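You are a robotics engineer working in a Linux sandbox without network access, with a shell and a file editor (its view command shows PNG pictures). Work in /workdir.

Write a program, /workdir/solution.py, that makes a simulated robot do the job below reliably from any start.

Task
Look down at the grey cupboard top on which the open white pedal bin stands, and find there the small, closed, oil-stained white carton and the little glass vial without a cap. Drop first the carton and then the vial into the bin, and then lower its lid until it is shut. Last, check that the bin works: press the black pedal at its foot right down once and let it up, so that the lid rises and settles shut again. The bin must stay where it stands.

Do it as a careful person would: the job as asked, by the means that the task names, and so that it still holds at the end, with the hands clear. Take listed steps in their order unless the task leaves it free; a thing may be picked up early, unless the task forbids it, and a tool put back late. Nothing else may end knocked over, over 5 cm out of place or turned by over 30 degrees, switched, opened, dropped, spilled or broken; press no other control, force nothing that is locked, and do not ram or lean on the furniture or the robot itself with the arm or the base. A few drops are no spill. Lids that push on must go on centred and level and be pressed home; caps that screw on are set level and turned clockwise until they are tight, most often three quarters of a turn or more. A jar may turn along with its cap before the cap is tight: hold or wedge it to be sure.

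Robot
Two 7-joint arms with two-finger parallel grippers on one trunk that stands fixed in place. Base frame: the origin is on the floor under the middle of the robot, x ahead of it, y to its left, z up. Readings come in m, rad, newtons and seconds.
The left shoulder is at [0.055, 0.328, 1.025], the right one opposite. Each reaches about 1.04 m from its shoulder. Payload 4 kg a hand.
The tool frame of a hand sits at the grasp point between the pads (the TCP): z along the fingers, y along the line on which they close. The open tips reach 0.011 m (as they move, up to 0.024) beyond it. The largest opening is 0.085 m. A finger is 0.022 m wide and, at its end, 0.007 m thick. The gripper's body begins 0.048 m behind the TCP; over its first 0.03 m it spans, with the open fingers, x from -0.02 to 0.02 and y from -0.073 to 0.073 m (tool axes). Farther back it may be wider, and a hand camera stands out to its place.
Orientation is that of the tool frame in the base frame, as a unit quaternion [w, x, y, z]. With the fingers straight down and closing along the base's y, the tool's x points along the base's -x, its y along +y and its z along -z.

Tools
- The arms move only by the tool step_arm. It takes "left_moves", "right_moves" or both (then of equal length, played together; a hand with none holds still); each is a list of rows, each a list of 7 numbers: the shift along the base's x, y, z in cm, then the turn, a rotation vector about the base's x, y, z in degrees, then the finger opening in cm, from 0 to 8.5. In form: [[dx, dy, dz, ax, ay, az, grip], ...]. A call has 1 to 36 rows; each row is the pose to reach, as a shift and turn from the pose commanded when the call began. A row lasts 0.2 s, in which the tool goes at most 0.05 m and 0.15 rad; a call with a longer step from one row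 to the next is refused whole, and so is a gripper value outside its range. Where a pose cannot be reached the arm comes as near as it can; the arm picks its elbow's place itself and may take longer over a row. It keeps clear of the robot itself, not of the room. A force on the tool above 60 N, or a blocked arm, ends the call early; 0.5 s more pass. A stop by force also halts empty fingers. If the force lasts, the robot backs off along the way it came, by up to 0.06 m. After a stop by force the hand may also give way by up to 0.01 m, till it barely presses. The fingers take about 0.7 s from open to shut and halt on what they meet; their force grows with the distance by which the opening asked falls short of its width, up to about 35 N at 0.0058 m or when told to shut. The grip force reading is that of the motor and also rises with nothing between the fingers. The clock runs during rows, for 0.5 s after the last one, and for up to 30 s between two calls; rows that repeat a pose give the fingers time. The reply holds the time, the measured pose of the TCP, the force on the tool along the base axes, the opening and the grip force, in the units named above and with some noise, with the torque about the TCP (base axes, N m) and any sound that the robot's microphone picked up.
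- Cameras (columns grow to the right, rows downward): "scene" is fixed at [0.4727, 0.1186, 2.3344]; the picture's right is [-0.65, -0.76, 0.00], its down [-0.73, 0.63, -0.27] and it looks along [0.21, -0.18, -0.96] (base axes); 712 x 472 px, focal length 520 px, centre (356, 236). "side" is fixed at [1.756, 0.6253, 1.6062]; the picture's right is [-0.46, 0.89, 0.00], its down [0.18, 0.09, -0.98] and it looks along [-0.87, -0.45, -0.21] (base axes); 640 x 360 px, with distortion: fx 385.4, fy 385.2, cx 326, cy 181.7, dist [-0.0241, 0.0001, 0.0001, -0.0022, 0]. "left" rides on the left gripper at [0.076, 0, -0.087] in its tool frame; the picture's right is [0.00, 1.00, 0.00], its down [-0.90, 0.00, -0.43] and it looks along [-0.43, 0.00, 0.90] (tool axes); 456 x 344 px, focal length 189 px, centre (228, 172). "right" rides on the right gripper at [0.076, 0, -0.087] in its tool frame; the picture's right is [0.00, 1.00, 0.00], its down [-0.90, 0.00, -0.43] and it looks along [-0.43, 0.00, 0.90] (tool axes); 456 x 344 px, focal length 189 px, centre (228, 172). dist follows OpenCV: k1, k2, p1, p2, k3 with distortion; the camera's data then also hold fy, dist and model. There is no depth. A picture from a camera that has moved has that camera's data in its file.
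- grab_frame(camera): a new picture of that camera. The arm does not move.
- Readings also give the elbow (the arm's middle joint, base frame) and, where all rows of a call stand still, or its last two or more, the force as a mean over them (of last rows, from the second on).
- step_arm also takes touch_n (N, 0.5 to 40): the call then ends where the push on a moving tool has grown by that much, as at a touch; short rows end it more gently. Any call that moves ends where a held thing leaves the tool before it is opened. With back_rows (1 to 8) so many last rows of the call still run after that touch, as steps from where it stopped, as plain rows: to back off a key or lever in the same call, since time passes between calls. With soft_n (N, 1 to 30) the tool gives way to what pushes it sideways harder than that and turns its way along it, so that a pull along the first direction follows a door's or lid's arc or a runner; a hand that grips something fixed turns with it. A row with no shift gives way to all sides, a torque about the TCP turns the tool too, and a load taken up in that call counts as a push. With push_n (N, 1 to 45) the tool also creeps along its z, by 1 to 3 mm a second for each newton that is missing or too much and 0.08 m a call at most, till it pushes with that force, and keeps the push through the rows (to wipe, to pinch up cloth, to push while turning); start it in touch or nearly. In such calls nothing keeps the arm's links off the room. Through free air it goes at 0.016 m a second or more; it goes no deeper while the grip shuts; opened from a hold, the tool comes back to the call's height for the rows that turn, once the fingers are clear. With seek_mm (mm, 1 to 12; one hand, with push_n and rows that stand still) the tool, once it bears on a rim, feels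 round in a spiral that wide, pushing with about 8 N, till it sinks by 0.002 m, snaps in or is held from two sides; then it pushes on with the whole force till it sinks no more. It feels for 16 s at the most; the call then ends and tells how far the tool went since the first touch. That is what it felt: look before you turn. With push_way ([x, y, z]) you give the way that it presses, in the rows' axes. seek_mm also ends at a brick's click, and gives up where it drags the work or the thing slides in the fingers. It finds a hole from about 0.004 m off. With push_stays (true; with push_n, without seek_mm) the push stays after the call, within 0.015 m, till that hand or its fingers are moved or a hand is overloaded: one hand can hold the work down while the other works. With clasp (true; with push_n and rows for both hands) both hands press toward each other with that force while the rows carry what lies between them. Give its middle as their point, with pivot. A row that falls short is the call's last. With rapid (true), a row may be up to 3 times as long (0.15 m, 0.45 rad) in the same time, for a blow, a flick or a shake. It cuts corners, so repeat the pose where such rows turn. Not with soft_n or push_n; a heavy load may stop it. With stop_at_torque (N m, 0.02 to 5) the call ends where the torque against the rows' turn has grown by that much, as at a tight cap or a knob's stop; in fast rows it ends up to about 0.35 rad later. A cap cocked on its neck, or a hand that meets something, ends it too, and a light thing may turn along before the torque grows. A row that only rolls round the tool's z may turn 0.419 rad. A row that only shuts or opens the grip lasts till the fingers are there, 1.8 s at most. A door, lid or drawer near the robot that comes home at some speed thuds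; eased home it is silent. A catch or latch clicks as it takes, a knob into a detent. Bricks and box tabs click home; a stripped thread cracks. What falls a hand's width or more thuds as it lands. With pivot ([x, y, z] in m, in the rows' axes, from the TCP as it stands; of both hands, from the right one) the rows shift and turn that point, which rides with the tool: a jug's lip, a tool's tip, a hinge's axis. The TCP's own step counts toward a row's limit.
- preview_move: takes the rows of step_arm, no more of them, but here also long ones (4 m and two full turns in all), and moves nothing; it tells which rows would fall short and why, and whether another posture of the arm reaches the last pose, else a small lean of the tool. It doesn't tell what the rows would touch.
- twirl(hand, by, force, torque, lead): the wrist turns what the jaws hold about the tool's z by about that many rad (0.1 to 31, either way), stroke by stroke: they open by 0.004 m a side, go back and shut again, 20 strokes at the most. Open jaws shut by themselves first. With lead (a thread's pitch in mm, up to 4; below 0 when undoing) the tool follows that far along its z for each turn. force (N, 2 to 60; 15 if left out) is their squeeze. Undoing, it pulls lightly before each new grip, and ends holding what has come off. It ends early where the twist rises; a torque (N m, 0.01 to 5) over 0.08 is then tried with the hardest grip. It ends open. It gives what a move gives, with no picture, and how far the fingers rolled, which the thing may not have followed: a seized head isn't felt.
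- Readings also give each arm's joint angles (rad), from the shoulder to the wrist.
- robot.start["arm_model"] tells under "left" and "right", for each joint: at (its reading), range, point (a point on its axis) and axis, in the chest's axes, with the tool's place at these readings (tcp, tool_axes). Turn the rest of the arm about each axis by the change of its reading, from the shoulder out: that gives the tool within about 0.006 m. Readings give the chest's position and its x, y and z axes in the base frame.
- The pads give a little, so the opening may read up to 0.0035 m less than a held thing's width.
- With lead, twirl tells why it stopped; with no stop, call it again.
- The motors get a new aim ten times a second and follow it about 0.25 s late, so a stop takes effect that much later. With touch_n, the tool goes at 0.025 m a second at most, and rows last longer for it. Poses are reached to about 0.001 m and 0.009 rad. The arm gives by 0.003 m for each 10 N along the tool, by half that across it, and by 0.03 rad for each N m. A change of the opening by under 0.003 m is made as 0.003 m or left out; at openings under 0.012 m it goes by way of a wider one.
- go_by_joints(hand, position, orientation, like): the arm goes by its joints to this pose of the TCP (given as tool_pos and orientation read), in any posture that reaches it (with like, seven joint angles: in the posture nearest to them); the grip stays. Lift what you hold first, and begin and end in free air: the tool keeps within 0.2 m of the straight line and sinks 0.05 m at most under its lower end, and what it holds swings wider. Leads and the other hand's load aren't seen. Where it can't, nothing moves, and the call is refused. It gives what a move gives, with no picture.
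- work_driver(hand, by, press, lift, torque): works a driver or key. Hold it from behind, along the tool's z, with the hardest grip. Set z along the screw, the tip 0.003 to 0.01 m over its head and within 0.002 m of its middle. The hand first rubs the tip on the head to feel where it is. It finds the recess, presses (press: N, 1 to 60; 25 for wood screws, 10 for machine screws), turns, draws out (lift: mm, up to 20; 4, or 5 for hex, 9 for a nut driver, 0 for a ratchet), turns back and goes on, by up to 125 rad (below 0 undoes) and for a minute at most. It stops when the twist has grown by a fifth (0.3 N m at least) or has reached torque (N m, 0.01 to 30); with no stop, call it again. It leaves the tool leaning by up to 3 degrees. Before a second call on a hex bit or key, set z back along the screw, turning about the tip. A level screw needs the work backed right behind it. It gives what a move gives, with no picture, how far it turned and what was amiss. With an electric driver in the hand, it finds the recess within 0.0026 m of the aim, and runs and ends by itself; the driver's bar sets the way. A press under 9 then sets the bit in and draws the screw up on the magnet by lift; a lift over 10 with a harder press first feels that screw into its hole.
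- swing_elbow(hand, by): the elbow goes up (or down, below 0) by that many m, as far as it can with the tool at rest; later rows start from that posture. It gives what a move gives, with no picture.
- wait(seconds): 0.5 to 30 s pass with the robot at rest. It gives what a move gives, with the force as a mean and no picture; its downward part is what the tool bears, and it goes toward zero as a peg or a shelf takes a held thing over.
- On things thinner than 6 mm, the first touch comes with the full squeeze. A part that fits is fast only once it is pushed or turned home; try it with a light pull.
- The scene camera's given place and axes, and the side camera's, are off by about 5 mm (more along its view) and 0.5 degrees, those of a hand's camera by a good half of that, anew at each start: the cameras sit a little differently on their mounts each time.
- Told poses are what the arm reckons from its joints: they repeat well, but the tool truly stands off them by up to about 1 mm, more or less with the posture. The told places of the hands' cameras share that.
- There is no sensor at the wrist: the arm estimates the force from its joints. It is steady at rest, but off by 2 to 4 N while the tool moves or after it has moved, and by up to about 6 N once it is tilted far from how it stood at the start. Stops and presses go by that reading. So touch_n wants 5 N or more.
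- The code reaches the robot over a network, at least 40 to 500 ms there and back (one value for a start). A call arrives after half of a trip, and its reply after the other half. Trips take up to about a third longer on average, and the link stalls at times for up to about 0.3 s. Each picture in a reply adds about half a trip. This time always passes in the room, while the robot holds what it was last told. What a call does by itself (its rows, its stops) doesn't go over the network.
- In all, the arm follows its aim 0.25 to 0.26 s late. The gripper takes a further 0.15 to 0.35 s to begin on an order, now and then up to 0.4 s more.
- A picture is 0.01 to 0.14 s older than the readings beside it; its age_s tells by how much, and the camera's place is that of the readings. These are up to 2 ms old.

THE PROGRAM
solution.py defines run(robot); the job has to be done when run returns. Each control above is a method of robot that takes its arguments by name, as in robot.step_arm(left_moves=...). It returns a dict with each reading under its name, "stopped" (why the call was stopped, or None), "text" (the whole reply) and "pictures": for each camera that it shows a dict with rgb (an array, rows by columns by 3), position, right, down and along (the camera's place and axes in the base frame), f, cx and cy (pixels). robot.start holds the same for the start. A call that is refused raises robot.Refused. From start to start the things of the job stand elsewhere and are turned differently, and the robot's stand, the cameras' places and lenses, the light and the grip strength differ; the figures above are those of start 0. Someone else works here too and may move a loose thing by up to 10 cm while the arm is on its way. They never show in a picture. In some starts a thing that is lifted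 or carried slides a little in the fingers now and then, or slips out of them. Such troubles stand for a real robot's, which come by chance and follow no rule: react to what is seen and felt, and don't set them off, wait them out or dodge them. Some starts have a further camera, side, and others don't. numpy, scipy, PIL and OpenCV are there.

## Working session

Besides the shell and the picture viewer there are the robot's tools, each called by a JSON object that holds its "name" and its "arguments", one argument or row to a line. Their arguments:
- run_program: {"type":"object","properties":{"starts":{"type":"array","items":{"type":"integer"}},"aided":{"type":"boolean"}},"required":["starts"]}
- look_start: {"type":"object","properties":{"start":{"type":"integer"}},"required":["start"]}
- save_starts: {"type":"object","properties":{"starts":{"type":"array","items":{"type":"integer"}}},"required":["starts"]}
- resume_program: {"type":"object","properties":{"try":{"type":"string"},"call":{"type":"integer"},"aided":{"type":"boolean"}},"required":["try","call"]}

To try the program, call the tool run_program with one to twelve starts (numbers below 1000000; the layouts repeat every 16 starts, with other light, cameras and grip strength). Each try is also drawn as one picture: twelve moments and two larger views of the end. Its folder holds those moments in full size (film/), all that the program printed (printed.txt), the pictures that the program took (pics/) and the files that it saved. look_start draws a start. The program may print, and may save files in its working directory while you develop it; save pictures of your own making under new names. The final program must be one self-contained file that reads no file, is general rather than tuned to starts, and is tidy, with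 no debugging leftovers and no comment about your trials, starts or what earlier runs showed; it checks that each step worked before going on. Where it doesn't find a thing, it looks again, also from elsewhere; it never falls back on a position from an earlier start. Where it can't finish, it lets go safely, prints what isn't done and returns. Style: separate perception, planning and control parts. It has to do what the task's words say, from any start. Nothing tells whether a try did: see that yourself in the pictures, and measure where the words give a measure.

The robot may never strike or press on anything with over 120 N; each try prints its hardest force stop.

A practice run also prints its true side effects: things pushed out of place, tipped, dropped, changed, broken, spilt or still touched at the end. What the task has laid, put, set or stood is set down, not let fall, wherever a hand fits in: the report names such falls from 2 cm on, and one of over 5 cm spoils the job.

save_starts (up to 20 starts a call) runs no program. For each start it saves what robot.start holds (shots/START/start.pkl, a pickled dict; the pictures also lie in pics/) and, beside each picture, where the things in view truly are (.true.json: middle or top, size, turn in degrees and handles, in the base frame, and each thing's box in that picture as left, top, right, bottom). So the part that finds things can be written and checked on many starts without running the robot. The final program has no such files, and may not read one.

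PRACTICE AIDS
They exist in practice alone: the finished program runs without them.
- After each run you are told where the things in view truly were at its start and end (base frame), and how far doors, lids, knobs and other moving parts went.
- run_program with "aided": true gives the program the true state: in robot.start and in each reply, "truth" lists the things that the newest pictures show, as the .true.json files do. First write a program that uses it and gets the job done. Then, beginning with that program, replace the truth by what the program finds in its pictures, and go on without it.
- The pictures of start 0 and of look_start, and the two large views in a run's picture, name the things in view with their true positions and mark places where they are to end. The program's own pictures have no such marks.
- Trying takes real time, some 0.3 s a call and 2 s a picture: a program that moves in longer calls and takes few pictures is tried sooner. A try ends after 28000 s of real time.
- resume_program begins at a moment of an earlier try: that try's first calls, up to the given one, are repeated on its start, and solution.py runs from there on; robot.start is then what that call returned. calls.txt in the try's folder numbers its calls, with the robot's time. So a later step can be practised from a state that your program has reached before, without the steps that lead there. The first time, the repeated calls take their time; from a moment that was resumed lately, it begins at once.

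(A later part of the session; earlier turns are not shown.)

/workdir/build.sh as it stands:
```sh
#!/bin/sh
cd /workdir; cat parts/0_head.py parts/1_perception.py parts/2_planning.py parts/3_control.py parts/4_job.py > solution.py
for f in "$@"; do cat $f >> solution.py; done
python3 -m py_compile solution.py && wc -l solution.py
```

```bash
cd /workdir; cat parts/2_planning.py
```

```text
# ---------------------------------------------------------------- planning

CLEAR_SIGHT = unit([-0.22, 0.0, 1.0])       # a line of sight that passes over the fingers
FINGER_BALLS = 8                            # the first balls of the hand's shape
LIMIT_MARGIN = 0.08
CLUTTER_HEIGHTS = (0.10, 0.04)              # of whatever else lies on the cupboard top: ample, and likely
SURROUNDINGS_HEIGHT = 0.27                  # of whatever stands round the cupboard
WANTED_CLEARANCE = 0.035


def tip_reach(opening):
    """How far the fingertips reach beyond the TCP."""
    return 0.024 - 0.013 * (opening / FULL_OPENING) ** 2


def hand_shape(opening):
    """Balls (x, y, z, radius) that cover hand and wrist in the tool frame, fingers first."""
    half, tip = opening / 2, tip_reach(opening)
    mirrored = [(0.005, half + 0.004, tip - 0.006, 0.007), (-0.005, half + 0.004, tip - 0.006, 0.007),
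                (0, half + 0.005, tip - 0.022, 0.012), (0, half + 0.009, tip - 0.042, 0.017),
                (0, 0.03 + half * 0.65, tip - 0.064, 0.021), (0, 0.043 + half * 0.3, -0.076, 0.021),
                (0.01, 0.008 + half * 0.55, -0.046, 0.011), (-0.01, 0.008 + half * 0.55, -0.046, 0.011),
                (0.055, 0.028, -0.155, 0.028)]
    single = [(0, 0, -0.072, 0.026), (0, 0, -0.097, 0.041), (0, 0, -0.135, 0.045), (0.078, 0, -0.096, 0.027),
              (-0.045, 0, -0.102, 0.025), (0, 0, -0.18, 0.05), (0, 0, -0.225, 0.052), (0, 0, -0.27, 0.06)]
    return np.array([(x, s * y, z, r) for x, y, z, r in mirrored for s in (1, -1)] + single)


def lowest_tip(orientation, *openings):
    """The lowest corner that the fingertips have at any of the openings, from the TCP."""
    corners = np.array([(x * FINGER_WIDTH / 2, y * (w / 2 + FINGER_THICKNESS), tip_reach(w))
                        for x, y, w in product((1, -1), (1, -1), openings)]) @ orientation.T
    return corners[corners[:, 2] < corners[:, 2].min() + 1e-4].mean(0)


class Arm:
    """Kinematics of one arm, for many postures (rows of joint angles) at once."""

    def __init__(self, model, chest):
        self.zero = np.array(model["at"])
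        self.low, self.high = np.array(model["range"]).T
        self.points, self.axes = np.array(model["point"]) + chest, unit(model["axis"])
        self.tcp = np.array(model["tcp"]) + chest
        self.orientation = tool_frame(model["tool_axes"][2], model["tool_axes"][1])
        self.shoulder = self.points[1]
        self.crosses = [np.cross(np.eye(3), axis) for axis in self.axes]

    def forward(self, q):
        """Position and orientation of the TCP, and a point and the axis of each joint."""
        rot, shift = np.tile(np.eye(3), (len(q), 1, 1)), np.zeros((len(q), 3))
        points, axes = [], []
        for point, axis, cross, angle in zip(self.points, self.axes, self.crosses, (q - self.zero).T):
            points.append(rot @ point + shift)
            axes.append(rot @ axis)
            angle = angle[:, None, None]
            rot = rot @ (np.eye(3) + np.sin(angle) * cross + (1 - np.cos(angle)) * (cross @ cross))
            shift = points[-1] - rot @ point
        return rot @ self.tcp + shift, rot @ self.orientation, np.stack(points, 1), np.stack(axes, 1)

    def solve(self, position, orientation, q, rounds):
        """Follow to the poses with least joint motion, as the arm does; tell which are reached well."""
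        for done in range(rounds + 1):
            at, rot, points, axes = self.forward(q)
            error = np.hstack([position - at, 0.3 * turn_between(rot, orientation)])
            if done == rounds:
                break
            jacobian = np.concatenate([np.cross(axes, at[:, None] - points), 0.3 * axes], 2)
            normal = np.swapaxes(jacobian, 1, 2) @ jacobian + 1e-4 * np.eye(6)
            step = (jacobian @ np.linalg.solve(normal, error[..., None]))[..., 0]
            step *= 0.4 / np.maximum(np.abs(step).max(1, keepdims=True), 0.4)
            q = np.clip(q + step, self.low, self.high)
        within = ((q > self.low + LIMIT_MARGIN) & (q < self.high - LIMIT_MARGIN)).all(1)
        return q, within & (q[:, 3] > 0.3) & (np.linalg.norm(error, axis=1) < 0.003)

    def seeds(self, present, toward):
        """Postures to start a search from: the present one, and elbow-up ones that face a point."""
        first = np.sign(self.axes[0, 2]) * azimuth_of(toward - self.shoulder)
        facing = [(first + swing, 0.5, swing, 1.4, 0, 1.0, roll)
                  for swing, roll in product((-0.7, 0, 0.7), (-2.2, 0, 2.2))]
        return np.vstack([present, facing])

    def balls(self, q, opening):
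        """Centres and radii of balls that cover the hand and the arm's links."""
        at, rot, points, _ = self.forward(q)
        hand = hand_shape(opening)
        links = [points[:, a] + share * (points[:, b] - points[:, a])
                 for a, b, shares in ((1, 3, (0.4, 0.6, 0.8, 1)), (3, 5, (0.2, 0.4, 0.6, 0.8, 1)))
                 for share in shares]
        centres = np.concatenate([at[:, None] + hand[:, :3] @ np.swapaxes(rot, 1, 2), np.stack(links, 1)], 1)
        return centres, np.concatenate([hand[:, 3], np.full(len(links), 0.068)])


@dataclass(frozen=True)
class Room:
    """What a moving arm has to keep clear of."""
    bin: Bin
    top: TopMap             # None until it is mapped
    other_arm: tuple        # centres and radii
    opening: float = FULL_OPENING
    touches: tuple = ()     # what the fingers may touch: "top", "lid", "wall", "pedal"
    clutter_height: float = CLUTTER_HEIGHTS[0]

    def clearance(self, centres, radii):
        """The least gap for each set of balls; the small ones, which move exactly, count it twice."""
        height = centres[..., 2] - self.bin.foot[2]
        to_clutter, to_surroundings = np.inf, np.maximum(0.55 - np.linalg.norm(centres[..., :2], axis=-1), 0)
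        if self.top:
            to_clutter = self.top.at(self.top.to_clutter, centres)
            to_surroundings = np.maximum(to_surroundings, 0.2 - self.top.at(self.top.beyond, centres))
        distances = {
            "top": height,
            "clutter": np.hypot(to_clutter, np.maximum(height - self.clutter_height, 0)),
            "surroundings": np.hypot(to_surroundings, np.maximum(height - SURROUNDINGS_HEIGHT, 0)),
            "wall": self.bin.wall_distance(centres),
            "lid": self.bin.lid_distance(centres),
            "pedal": self.bin.pedal_distance(centres),
            "mast": np.linalg.norm(centres[..., :2] - HEAD[:2], axis=-1) - 0.07,
            "head": np.linalg.norm(centres - HEAD, axis=-1) - 0.13,
        }
        for name in self.touches:
            distances[name][:, :FINGER_BALLS] = np.inf
        others, other_radii = self.other_arm
        squares = (centres ** 2).sum(-1)[..., None] - 2 * centres @ others.T + (others ** 2).sum(-1)
        distances["arm"] = (np.sqrt(np.maximum(squares, 0)) - other_radii).min(-1) - 0.02
        gaps = np.minimum.reduce(list(distances.values())) - radii
        return (gaps * np.where(radii < 0.04, 2, 1)).min(1)


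def tightness(clearance):
    """Cost of passing with this clearance."""
    return np.where(clearance > 0, 3 * np.maximum(1 - clearance / WANTED_CLEARANCE, 0) ** 2, np.inf)


@dataclass
class Plan:
    """Tool poses to pass through in straight legs, and the arm's posture at the first and last."""
    poses: list
    cost: float = 0.0
    opening: float = FULL_OPENING       # with which the fingers come to a thing: shut, where they drag it
    hand: str = None
    first: np.ndarray = None
    last: np.ndarray = None


def follow(arm, q, paths, rooms, load=None):
    """Play equally long lists of poses from postures q, with one room for each leg.

    load gives balls (x, y, z, radius) in the tool frame for each path.
    Returns the last postures and the costs, which are infinite where a path fails.
    """
    positions = np.array([[p for p, _ in path] for path in paths])
    orientations = np.array([[r for _, r in path] for path in paths])
    q, cost = q.copy(), np.zeros(len(q))
    for leg, room in enumerate(rooms):
        shift = positions[:, leg + 1] - positions[:, leg]
        turn = turn_between(orientations[:, leg], orientations[:, leg + 1])
        steps = int(1 + max(np.linalg.norm(shift, axis=1).max() / 0.04, np.linalg.norm(turn, axis=1).max() / 0.25))
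        for share in np.arange(1, steps + 1) / steps:
            alive = np.flatnonzero(np.isfinite(cost))
            if not len(alive):
                return q, cost
            at = positions[alive, leg] + share * shift[alive]
            rot = turned(share * turn[alive]) @ orientations[alive, leg]
            moved, reached = arm.solve(at, rot, q[alive], 2)
            reached &= np.abs(moved - q[alive]).max(1) < 0.45
            centres, radii = arm.balls(moved, room.opening)
            if load is not None:
                held = at[:, None] + load[alive, :, :3] @ np.swapaxes(rot, 1, 2)
                centres, radii = np.concatenate([centres, held], 1), np.concatenate([radii, load[0, :, 3]])
            strain = np.maximum(0.7 - moved[:, 3], 0) * 3
            here = np.where(reached, tightness(room.clearance(centres, radii)) + strain, np.inf)
            q[alive], cost[alive] = moved, np.maximum(cost[alive], here)
    return q, cost


def feasible(arm, hand, present, plans, rooms):
    """The plans that this arm can follow, each in every posture that serves, cheapest first."""
    if not plans:
        return []
    seeds = arm.seeds(present, np.mean([plan.poses[0][0] for plan in plans], 0))
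    plans = [plan for plan in plans
             if all(np.linalg.norm(p - 0.31 * r[:, 2] - arm.shoulder) < 0.73 for p, r in plan.poses)]
    if not plans:
        return []
    q = np.tile(seeds, (len(plans), 1))
    plans = [plan for plan in plans for _ in seeds]
    q, reached = arm.solve(np.array([plan.poses[0][0] for plan in plans]),
                           np.array([plan.poses[0][1] for plan in plans]), q, 16)
    cost = tightness(replace(rooms[0], touches=()).clearance(*arm.balls(q, rooms[0].opening)))
    elbow = arm.forward(q)[2][:, 3, 2] - arm.shoulder[2]
    cost += 4 * np.maximum(0.25 - elbow, 0) + 0.15 * np.linalg.norm(q - present, axis=1)
    keep = np.flatnonzero(reached & np.isfinite(cost) & (elbow > 0.05))
    if not len(keep):
        return []
    last, on_the_way = follow(arm, q[keep], [plans[i].poses for i in keep], rooms[:len(plans[0].poses) - 1])
    found = [replace(plans[i], hand=hand, first=q[i], last=end, cost=plans[i].cost + cost[i] + more)
             for i, end, more in zip(keep, last, on_the_way) if np.isfinite(more)]
    return sorted(found, key=lambda plan: plan.cost)


def joint_route(arm, room, start, goal, rng):
    """Postures that lead from start to goal through free air, or None."""
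    def leg_costs(a, b):
        shares = np.linspace(0, 1, 24)[:, None, None]
        centres, radii = arm.balls((a + shares * (b - a)).reshape(-1, 7), room.opening)
        gaps = room.clearance(centres, radii).reshape(len(shares), -1)
        travel = np.linalg.norm(np.diff(centres[:, 0].reshape(len(shares), -1, 3), axis=0), axis=2).sum(0)
        return tightness(gaps.min(0) - slack) + 2 * travel + 0.2 * np.linalg.norm(b - a, axis=-1)

    at_ends = room.clearance(*arm.balls(np.array([start, goal]), room.opening)).min()
    slack = min(0.015, at_ends - 0.003)
    for spread in (0.35, 0.6, 0.9):
        vias = start + rng.uniform(0.15, 0.85, (200, 1)) * (goal - start) + rng.normal(0, spread, (200, 7))
        vias = np.clip(vias, arm.low + 2 * LIMIT_MARGIN, arm.high - 2 * LIMIT_MARGIN)
        vias[0] = (start + goal) / 2
        costs = leg_costs(start, vias) + leg_costs(vias, goal)
        costs[1:] += 0.5
        best = np.argmin(costs)
        if np.isfinite(costs[best]):
            corners = [start, goal] if best == 0 else [start, vias[best], goal]
            return [q for a, b in zip(corners, corners[1:]) for q in nearly_straight(arm, a, b)]
    return None


def nearly_straight(arm, a, b):
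    """Split a joint move into pieces over which the tool keeps near a straight line."""
    path = arm.forward(a + np.linspace(0, 1, 9)[:, None] * (b - a))[0]
    if np.linalg.norm(path - np.linspace(path[0], path[-1], 9), axis=1).max() < 0.04:
        return [b]
    return nearly_straight(arm, a, (a + b) / 2) + nearly_straight(arm, (a + b) / 2, b)


def look_plans(arm, bin_, target, distances, slants):
    """Poses from which the hand camera sees a point, from one of the distances and slants."""
    plans = []
    ahead = azimuth_of(target - arm.shoulder)
    round_it = target + 0.04 * circle(8)
    round_it = round_it[np.linalg.norm((round_it - bin_.foot)[:, :2], axis=1) > BIN_RADIUS + 0.01]
    for (far, distance), (steep, slant), swing, flip in product(
            enumerate(distances), enumerate(slants), np.array([0, -25, 25, -50, 50, -80, 80]) * DEG, (1, -1)):
        rot = leaning(ahead + swing, slant + flip * np.arcsin(CLEAR_SIGHT[0]), flip)
        eye = target - distance * rot @ CLEAR_SIGHT
        if not bin_.hides(eye, round_it).any():
            plans.append(Plan([(eye - rot @ CAMERA_IN_TOOL, rot)], 0.5 * (far + steep) + 0.5 * abs(swing)))
    return plans


def park_plans(arm):
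    """Poses beside the robot, out of the other arm's way."""
    side = np.sign(arm.shoulder[1])
    return [Plan([(arm.shoulder + 0.36 * level(side * swing) + 0.3 * UP,
                   leaning(side * swing, 25 * DEG, flip))], abs(swing - 35 * DEG))
            for swing, flip in product(np.array([35, 20, 55]) * DEG, (1, -1))]


def backed_off(pose, distance):
    return pose[0] - distance * pose[1][:, 2], pose[1]


def raised(pose, height):
    return pose[0] + height * UP, pose[1]


def yaw_change(thing, seen):
    period = np.pi if thing.size[0] > 1.2 * thing.size[1] else np.pi / 2
    return 0.0 if thing.round else wrapped(seen.yaw - thing.yaw, period)


def stands_as(thing, seen):
    """Whether a thing is seen so near to where it was that a plan for it still serves."""
    return (seen.size == thing.size and np.linalg.norm(seen.foot - thing.foot) < 0.015
            and abs(yaw_change(thing, seen)) < 15 * DEG)


def following(pose, thing, seen):
    """A pose that was planned for a thing, moved along with it."""
    rot = turned(yaw_change(thing, seen) * UP)
    return seen.foot + rot @ (pose[0] - thing.foot), rot @ pose[1]


HOVER, NEAR, LIFT = 0.14, 0.06, 0.12        # from the grip
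BESIDE, OVER_RIM = 0.23, 0.09               # from the bin's axis, and from its mouth
DRAG_GAP = 0.02                             # from how high the fingers feel for a thing that they are to drag


@dataclass(frozen=True)
class Grip:
    """A way to take a thing between the fingers."""
    width: float            # of the thing between them
    opening: float
    turn: float = 0.0       # degrees from closing across its length
    short: float = 0.0      # how far short of its middle they stay


def grips_for(thing):
    """The roomy grip across a thing's middle, and then narrow ones by its near end or side for cramped places."""
    length, width, _ = thing.size
    grips = [Grip(width, width + 0.036), Grip(width, width + 0.018, 0, max(0.007, 0.28 * length))]
    return grips + [Grip(length, length + 0.018, 90, 0.007)] * (width < length < 0.06)


def in_sight(bin_, pose, thing):
    return not bin_.hides(pose[0] + pose[1] @ CAMERA_IN_TOOL, thing.foot[None]).any()


def grip_plans(arm, bin_, thing, grip):
    """Ways to come down on a thing, grip it with the tips just clear of the top, and lift it."""
    cramped, ways, skews, leans = grip.short > 0, thing.yaw / DEG + grip.turn + np.array([0, 180]), [0], [0]
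    if thing.round:
        ways = azimuth_of(thing.foot - arm.shoulder) / DEG + np.arange(-90, 91, 22.5)
    elif thing.name == "carton":
        leans = [0, -10, 10, -20, 20]
    elif cramped:
        skews = [0, -14, 14]
    gap = max(0.002 if cramped else 0.004, thing.size[2] - 0.034)
    lift = LIFT * UP + cramped * 0.03 * level(azimuth_of(thing.foot - bin_.foot))
    plans = []
    for way, skew, tilt, lean in np.array(list(product(ways, skews, range(0, 61, 12), leans))) * DEG:
        for flip in (1, -1):
            rot = turned(lean * level(way)) @ leaning(way + skew, tilt, flip)
            at = thing.foot - 0.009 * rot[:, 2] - grip.short * level(way)
            at[2] = thing.foot[2] + gap - lowest_tip(rot, grip.width, grip.opening)[2]
            poses = [backed_off((at, rot), HOVER), backed_off((at, rot), NEAR), (at, rot), (at + lift, rot)]
            if in_sight(bin_, poses[0], thing):
                cost = 1.2 * tilt ** 2 + 15 * abs(lean) + 4 * abs(skew) + 1.5 * cramped
                plans.append(Plan(poses, cost, grip.opening))
    return plans


def good_drags(arm, top, thing):
    """The two shifts that best bring a thing to more room or nearer to the arm, each with its gain."""
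    shifts = np.vstack([length * circle(16) for length in (0.07, 0.14, 0.21)])
    places = thing.foot + np.linspace(0, 1, 8)[:, None, None] * shifts
    rim = places[:, :, None] + box_outline(thing.size)[:, 0] @ turned(thing.yaw * UP).T
    gaps = np.minimum.reduce([top.bin.wall_distance(rim), top.bin.pedal_distance(rim),
                              top.at(top.to_clutter, rim), 0.04 - top.at(top.beyond, rim)]).min(-1)
    far = np.linalg.norm((places - arm.shoulder)[..., :2], axis=-1)
    badness = 3 * np.maximum(1 - gaps / 0.06, 0) + 20 * np.maximum(far - 0.63, 0)
    free = gaps[1:].min(0) >= np.minimum(gaps[0], 0.015)
    gains = free * (badness[0] - badness[-1] - 4 * np.linalg.norm(shifts, axis=1))
    return [(shifts[best], gains[best]) for best in np.argsort(-gains)[:2] if gains[best] > 0.2]


def drag_plans(arm, top, thing):
    """Ways to set the shut fingertips on a thing that lies badly, and draw it to a better place."""
    plans = []
    for (shift, gain), way, tilt, flip in product(good_drags(arm, top, thing), np.arange(0, 360, 22.5) * DEG,
                                                  np.array([12, 27, 42, 57]) * DEG, (1, -1)):
        rot = leaning(way, tilt, flip)
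        over = thing.foot + (thing.size[2] + DRAG_GAP) * UP - lowest_tip(rot, 0), rot
        on = raised(over, -DRAG_GAP)
        poses = [backed_off(over, HOVER), backed_off(over, NEAR), over, on, (on[0] + shift, rot)]
        if in_sight(top.bin, poses[0], thing):
            plans.append(Plan(poses, 4 + 1.2 * tilt ** 2 - 0.5 * gain, 0.0))
    return plans


def load_shape(thing, grip):
    """Balls (x, y, z, radius) that cover a gripped thing, in the tool frame."""
    axis = UP if thing.size[2] > thing.size[0] else level(thing.yaw)
    thin, _, long = sorted(thing.size)
    centres = thing.middle + np.outer((-1, 0, 1), axis) * (long - thin) / 2
    return np.column_stack([(centres - grip[0]) @ grip[1], np.full(3, 0.8 * thin)])


def with_carry(arm, room, thing, grips):
    """Extend grip plans by the way up, best straight up, then over the bin's rim and down into its mouth."""
    bin_ = room.bin
    ahead = azimuth_of(bin_.foot - arm.shoulder)
    from_bin, out = azimuth_of(thing.foot - bin_.foot), max(np.linalg.norm(thing.foot - bin_.foot), BESIDE)
    round_by = 30 * DEG * np.sign(wrapped(ahead + np.pi - from_bin))
    offsets = [out * level(from_bin)] + [BESIDE * level(from_bin + steps * round_by) for steps in range(3)]
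    carries = []
    for offset, swing, tilt, flip, depth in product(
            offsets, np.array([0, -35, 35]) * DEG, np.array([35, 50, 65]) * DEG, (1, -1), (0.04, 0.0, -0.04)):
        rot = leaning(ahead + swing, tilt, flip)
        release = bin_.mouth + 0.01 * bin_.front - depth * UP
        beside, above = bin_.mouth + offset + OVER_RIM * UP, release + (depth + OVER_RIM) * UP
        sideways = np.linalg.norm(offset - offsets[0])
        over_edge = max(room.top.at(room.top.beyond, beside) + 0.05, 0)
        carries.append(Plan([(beside, rot), (above, rot), (release, rot)],
                            6 * sideways + 0.5 * tilt - 15 * depth + 10 * over_edge))
    pairs = [(grip, carry) for grip in grips for carry in carries
             if np.linalg.norm(turn_between(grip.poses[-1][1], carry.poses[0][1])) < 130 * DEG]
    if not pairs:
        return []
    last, costs = follow(arm, np.array([grip.last for grip, _ in pairs]),
                         [grip.poses[-1:] + carry.poses for grip, carry in pairs], [room] * 3,
                         np.array([load_shape(thing, grip.poses[2]) for grip, _ in pairs]))
    best = {}
    for (grip, carry), end, cost in zip(pairs, last, costs):
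        cost += grip.cost + carry.cost + 0.1 * np.linalg.norm(end - grip.last)
        if np.isfinite(cost) and (id(grip) not in best or cost < best[id(grip)].cost):
            best[id(grip)] = replace(grip, poses=grip.poses + carry.poses, last=end, cost=cost)
    return list(best.values())


FORK_OPENING = 0.07
FORK_ANGLES = np.array([94, 86, 78, 70, 62, 54, 46, 38, 30, 23, 16, 10, 5, 0]) * DEG
FORK_PACES = ((slice(1, 12), 0.012), (slice(12, 14), 0.004), (slice(14, 16), 0.0015), (slice(16, 17), 0.02))


def fork_poses(bin_, side, rim_angle, slant, skew, end_slant, end_skew, flip):
    """Take the lid's edge between the open fingers and bring it down, ending under its tab.

    The upper finger pulls the lid over its balance and the lower one then bears it. The fork comes
    from one side, rim_angle away from the tab, and slides round to the tab on the way down. slant
    turns the tool from the hinge's direction toward the hinge, skew out of the lid's plane.
    """
    poses = []
    for angle in np.minimum(FORK_ANGLES, bin_.lid):
        early = np.clip((angle - 23 * DEG) / (57 * DEG), 0, 1)
        pulling = np.clip((angle - 30 * DEG) / (24 * DEG), 0, 1)
        on_lid = np.clip((angle - 16 * DEG) / (14 * DEG), 0, 1)
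        middle, outward, normal = bin_.lid_frame(angle)
        slanted, skewed = end_slant + early * (slant - end_slant), end_skew + early * (skew - end_skew)
        in_plane = -side * np.cos(slanted) * bin_.across - np.sin(slanted) * outward
        rot = tool_frame(np.cos(skewed) * in_plane + np.sin(skewed) * normal, flip * normal)
        upward = flip * rot[:, 1]
        radial = np.cos(early * rim_angle) * outward + side * np.sin(early * rim_angle) * bin_.across
        under_lid = BIN_RADIUS - 0.02 - pulling * max(FORK_OPENING * upward @ radial, 0)
        under_tab = BIN_RADIUS + 0.005 + FINGER_WIDTH / 2 * np.cos(slanted)
        lower_tip = middle + (under_tab + on_lid * (under_lid - under_tab)) * radial - 0.024 * pulling * normal
        poses.append((lower_tip + FORK_OPENING / 2 * upward - tip_reach(FORK_OPENING) * rot[:, 2], rot))
    free = raised(poses[-1], -0.018)
    return [backed_off(poses[0], 0.1)] + poses + [free, backed_off(free, 0.09)]


def lid_plans(bin_):
    plans = []
    for side, rim_angle, slant, skew, end_slant, end_skew, flip in product(
            (1, -1), (90, 65), (0, 25, -20), (0, 15, 30), (35, 55, 80), (12, 22), (1, -1)):
        angles = np.array([rim_angle, slant, skew, end_slant, end_skew]) * DEG
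        plans.append(Plan(fork_poses(bin_, side, *angles, flip), 3 * abs(angles[2])))
    return plans


def lid_rooms(room):
    angles = [*np.minimum(FORK_ANGLES, room.bin.lid), 0, 0]
    return [replace(room, bin=replace(room.bin, lid=angle), opening=FORK_OPENING, touches=("lid", "wall"))
            for angle in angles]


PEDAL_GAP = 0.012
PEDAL_SHARES = (0.25, 0.5, 0.75, 1)         # of its travel, at which the rising lid is checked against the arm


def pedal_plans(bin_):
    """Ways to set the shut fingertips just over the pedal and push it straight down."""
    plans = []
    for swing, tilt, flip in product(np.arange(-75, 76, 25) * DEG, np.arange(15, 66, 10) * DEG, (1, -1)):
        rot = leaning(bin_.heading + np.pi + swing, tilt, flip)
        over = bin_.pedal + 0.004 * bin_.front + PEDAL_GAP * UP - lowest_tip(rot, 0), rot
        down = [raised(over, -PEDAL_GAP - share * PEDAL_TRAVEL) for share in PEDAL_SHARES]
        plans.append(Plan([backed_off(over, 0.12), over] + down, 1.5 * tilt + 0.5 * abs(swing)))
    return plans


def pedal_rooms(room):
    return [replace(room, bin=replace(room.bin, lid=share * 70 * DEG), opening=0, touches=("pedal", "top"))
            for share in (0, *PEDAL_SHARES)]
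```

```bash
cd /workdir; cat parts/3_control.py; cat drop2.py; cat tail.py
```

```text
# ---------------------------------------------------------------- control

REFUSED = "the call was refused"
STILL = np.zeros(3), np.zeros(3)
CARTON_OPENINGS = np.linspace(0.05, 0.032, 7)       # a sudden or a full squeeze can crush the carton
CARTON_SQUEEZE = 13                                 # newtons that are enough


class Body:
    """The robot's arms, cameras and microphone. Its moves return why they were stopped, or None."""

    def __init__(self, robot):
        self.robot, self.state = robot, robot.start
        chest = np.array(robot.start["chest position"])
        self.arms = {hand: Arm(robot.start["arm_model"][hand], chest) for hand in HANDS}
        self.openings = dict.fromkeys(HANDS, FULL_OPENING)
        self.fixed_cameras = [name for name in ("scene", "side") if name in robot.start["pictures"]]
        self.camera_offsets = {name: np.zeros(3) for name in (*HANDS, *self.fixed_cameras)}
        self.thuds = 0

    def call(self, control, **arguments):
        try:
            self.state = control(**arguments)
        except self.robot.Refused:
            return REFUSED
        self.thuds += "thud" in str(self.state.get("heard"))
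        return self.state["stopped"]

    def pose(self, hand):
        w, x, y, z = self.state[f"{hand}_orientation"]
        return np.array(self.state[f"{hand}_tool_pos"]), Rotation.from_quat([x, y, z, w]).as_matrix()

    def posture(self, hand):
        return np.array(self.state[f"{hand}_joint angles"])

    def force(self, hand):
        return np.array(self.state[f"{hand}_contact_force"])

    def grips(self, hand):
        return self.state[f"{hand}_width"] > 0.008 and self.state[f"{hand}_grasp_force"] > 1.5

    def balls(self, hand):
        centres, radii = self.arms[hand].balls(self.posture(hand)[None], self.openings[hand])
        return centres[0], radii

    def view(self, camera):
        """A new picture. The offset of a hand's camera is kept in the tool frame, that of a fixed one in the base's."""
        picture = self.robot.grab_frame(camera=camera)["pictures"][camera]
        offset = self.camera_offsets[camera]
        return make_view(picture, [self.balls(hand) for hand in HANDS if hand != camera], camera in HANDS,
                         self.pose(camera)[1] @ offset if camera in HANDS else offset)

    def fixed_views(self):
        return [self.view(camera) for camera in self.fixed_cameras]

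    def wait(self, seconds):
        self.call(self.robot.wait, seconds=seconds)

    def play(self, hand, rows, **options):
        """Send rows of (shift, turn)."""
        moves = [[*map(float, 100 * shift), *map(float, turn / DEG), float(100 * self.openings[hand])]
                 for shift, turn in rows]
        return self.call(self.robot.step_arm, **{f"{hand}_moves": moves}, **options)

    def move(self, hand, poses, pace=0.03, **options):
        """Pass through poses in straight legs, pace metres a row."""
        path = [self.pose(hand)]
        for position, orientation in poses:
            at, rot = path[-1]
            turn = turn_between(rot, orientation)
            steps = int(1 + max(np.linalg.norm(position - at), 0.28 * np.linalg.norm(turn)) / pace)
            path += [(at + share * (position - at), turned(share * turn) @ rot)
                     for share in np.arange(1, steps + 1) / steps]
        path = path[1:] + path[-1:]
        while path:
            at, rot = self.pose(hand)
            rows = [(p - at, turn_between(rot, r)) for p, r in path[:36]]
            too_far = [i for i, (_, turn) in enumerate(rows) if np.linalg.norm(turn) > 150 * DEG]
            count = min(too_far, default=len(rows))
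            stopped = self.play(hand, rows[:count], **options)
            if stopped:
                return stopped
            if np.linalg.norm(self.pose(hand)[0] - path[count - 1][0]) > 0.012:
                return "the arm fell short"
            path = path[count:]
        return None

    def lift(self, hand, height, pace, **options):
        """Go straight up (or down) from the commanded pose, which a pressing tool stands short of."""
        heights = np.linspace(0, height, int(np.ceil(abs(height) / pace)) + 1)[1:]
        return self.play(hand, [(z * UP, np.zeros(3)) for z in heights], **options)

    def travel(self, hand, route, goal):
        """Go by the joints through the postures of a route, to end at the goal pose."""
        positions, orientations = self.arms[hand].forward(np.array(route))[:2]
        poses = list(zip(positions, orientations))[:-1] + [goal]
        for posture, (position, orientation) in zip(route, poses):
            x, y, z, w = Rotation.from_matrix(orientation).as_quat().tolist()
            stopped = self.call(self.robot.go_by_joints, hand=hand, position=position.tolist(),
                                orientation=[w, x, y, z], like=posture.tolist())
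            if stopped:
                return stopped
        return None

    def set_fingers(self, hand, opening):
        if opening != self.openings[hand]:
            self.openings[hand] = opening
            self.play(hand, [STILL] * 3)

    def squeeze(self, hand, thing):
        """Shut on the vial, or close step by step on the carton; tell whether it is held.

        Leaning jaws first take the carton by its edges: they ease it off the top, so that it can turn flat to them.
        """
        if thing.name == "vial":
            self.set_fingers(hand, 0.0)
            return self.grips(hand)
        for opening in CARTON_OPENINGS:
            if self.state[f"{hand}_grasp_force"] > CARTON_SQUEEZE:
                if abs(self.pose(hand)[1][2, 1]) < 0.05:
                    break
                self.lift(hand, 0.006, 0.002)
            self.set_fingers(hand, opening)
        return self.grips(hand)

    def drag(self, hand, shift):
        """Feel down for the thing under the fingertips and draw it along, pressing lightly."""
        if self.lift(hand, -2 * DRAG_GAP, 0.004, touch_n=6):
            self.play(hand, [(share * shift, np.zeros(3)) for share in np.linspace(0, 1, 30)],
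                      push_n=7, push_way=[0, 0, -1])
        self.lift(hand, 2 * DRAG_GAP, 0.01)

    def press_pedal(self, hand):
        """Push down from just over the pedal until it is felt to bottom; return the depth ordered, and if it did."""
        height, unloaded, depth = self.pose(hand)[0][2], self.force(hand)[2], 0.0
        for step in (PEDAL_GAP + PEDAL_TRAVEL, *[0.004] * 6):
            stopped = self.lift(hand, -step, 0.003, touch_n=30)
            reached = height - self.pose(hand)[0][2]
            depth = reached if stopped else depth + step
            if stopped or self.force(hand)[2] - unloaded > 17:
                return depth, abs(reached - PEDAL_GAP - PEDAL_TRAVEL) < 0.008
        return depth, False

    def release_pedal(self, hand, depth):
        """Let the pedal up, slowest where the lid comes home."""
        for until, pace in ((0.026, 0.002), (0.019, 0.0005), (0.0105, 0.00025), (0.0, 0.002)):
            if depth > until:
                self.lift(hand, depth - until, pace)
                depth = until
DROPS={'carton':3,'vial':0}; RANGE=(0.7,1.1)
_carry=Job.carry
def _truth(s,name):
    key={'vial':'capless vial','carton':'oil-stained carton'}[name]
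    for n,k,x in s.body.robot.log[::-1][:40]:
        for t in (x or {}).get('truth',[]):
            if t['name']==key: return '%.3f %.3f %.3f y%.0f t%.0f r%.3f'%(*t['centre'],t['yaw'],t.get('tilt',0),np.linalg.norm((t['centre']-s.bin.foot)[:2]))
_th=Job.take_hold
def _t2(s,plan,thing,grip): s.thing=thing; return _th(s,plan,thing,grip)
Job.take_hold=_t2
def _drop(s,plan,grip):
    thing=s.thing
    if not DROPS[thing.name]: return _carry(s,plan,grip)
    DROPS[thing.name]-=1; b=s.body; h=plan.hand
    rng=np.random.default_rng(int(abs(thing.foot[1])*1e6)); u=rng.uniform(*RANGE)
    a,e,f=plan.poses[3:6]
    if b.move(h,[a]) or not b.grips(h): _p('LOST-LIFT'); b.set_fingers(h,plan.opening); b.wait(4); return False,False
    if u>0:
        d=e[0]-f[0]; r=np.linalg.norm(d); rr=r+min(u,1)*(0.145-r); st=b.move(h,[e,(f[0]+d*rr/r,e[1])]); print('\nDROP r%.2f'%rr,end=' ')
    else: st=b.move(h,[(a[0]-u*(e[0]-a[0]),turned(-u*turn_between(a[1],e[1]))@a[1])]); print('\nDROP up%.2f'%-u,end=' ')
    b.set_fingers(h,plan.opening); b.move(h,[e]); b.wait(4)
    return False,False
Job.carry=_drop
_wrap(Job,'locate',lambda s,r,n,*l:_p('T',_truth(s,n)))
_disp=Job.dispose
def _d(s,name):
    if DROPS[name]:
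        try: _disp(s,name); _p('OK')
        except Trouble as e: _p('TROUBLE',e)
    if name=='vial': raise SystemError
Job.dispose=_d
_r2=run
def run(robot):
    try: _r2(robot)
    except SystemError: pass
QUIET=True


# ---- DEV
import pickle,time
QUIET=False
np.set_printoptions(precision=3,suppress=True,linewidth=200)
class Spy:
    def __init__(s,r): s.r=r; s.start=r.start; s.Refused=r.Refused; s.log=[]
    def __getattr__(s,n):
        def f(**k):
            try: x=getattr(s.r,n)(**k)
            except s.Refused as e: print('  refused',n,str(e)[:80]); s.log.append((n,k,None)); raise
            s.log.append((n,k,x))
            if n!='grab_frame' and (x.get('stopped') or x.get('heard')): (x.get('stopped') or 'crack' in x['heard'] or not QUIET) and print('[%d%s %s]'%(len(s.log),' '+x['stopped'][11:60] if x.get('stopped') else '',x.get('heard') or ''),end=' ')
            return x
        return f
def _t(x): return None if x is None else '%.3f %.3f %.0f%s'%(*x.foot[:2],x.yaw/DEG,'' if x.size in (CARTON_SIZE,VIAL_SIZE) else ' ALT')
_find=find_things; SC=[]
def find_things(name,top,reading,least):
    r=_find(name,top,reading,0.1); SC.append('/'.join('%.2f'%s for _,s in r[:3]) or '-'); return [e for e in r if e[1]>=least]
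def _wrap(cls,n,f):
    o=getattr(cls,n)
    def g(s,*a,**k):
        r=o(s,*a,**k); f(s,r,*a); return r
    setattr(cls,n,g)
def _sc():
    r=' '.join(SC); SC.clear(); return r
_n=lambda s:'#%d'%len(s.body.robot.log)
def _p(*a): print(*a,end='; ')
def _last():
    r=SC[-1] if SC else ''; n=len(SC); SC.clear(); return '%s(%d)'%(r.split('/')[0],n)
_wrap(Job,'survey',lambda s,r:_p('bin %.3f %.3f %.3f %.1f'%(*s.bin.foot,s.bin.heading/DEG)))
_wrap(Job,'locate',lambda s,r,n,*l:_p(_n(s),n,_t(r),_last()))
_wrap(Job,'begin_work',lambda s,r,w,m:_p(_n(s),w[0],r.hand[0],'%.1f o%.0f t%.0f l%.0f'%(r.cost,1000*r.opening,np.arccos(-r.poses[0][1][2,2])/DEG,np.arcsin(abs(r.poses[0][1][2,1]))/DEG) if w in ('carton','vial') else '%.1f'%r.cost))
_wrap(Job,'close_in',lambda s,r,p,t:_p('near' if r else 'GONE',' '.join(x.split('/')[0] for x in SC),SC.clear() or ''))
_wrap(Job,'take_hold',lambda s,r,p,*a:_p('grip' if r else 'NOGRIP' if p.opening else 'DRAG%.0f'%(azimuth_of(p.poses[4][0]-p.poses[3][0])/DEG),'%.0fN'%s.body.state[p.hand+'_grasp_force']))
_wrap(Job,'carry',lambda s,r,*a:r[0] or _p('LOST',bool(r[1])))
_wrap(Job,'shows_in_bin',lambda s,r,n:r or _p('unseen'))
def _slim(x): return x and dict(x,pictures={c:{k:v for k,v in p.items() if k!='rgb'} for c,p in (x.get('pictures') or {}).items()})
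_run=run
def run(robot):
    spy=Spy(robot)
    try: _run(spy)
    finally:
        if type(robot).__name__!='Replay': pickle.dump((_slim(robot.start),[(n,k,_slim(x)) for n,k,x in spy.log]),open('log.pkl','wb'))
```

```bash
cd /workdir; sed -i "1s/.*/DROPS={'carton':0,'vial':3}; RANGE=(-0.3,1.05)/" drop2.py; ./build.sh tail.py drop2.py; ls runs | tail -3
```

```text
1673 solution.py
027_start122
027_start125
027_start127
```

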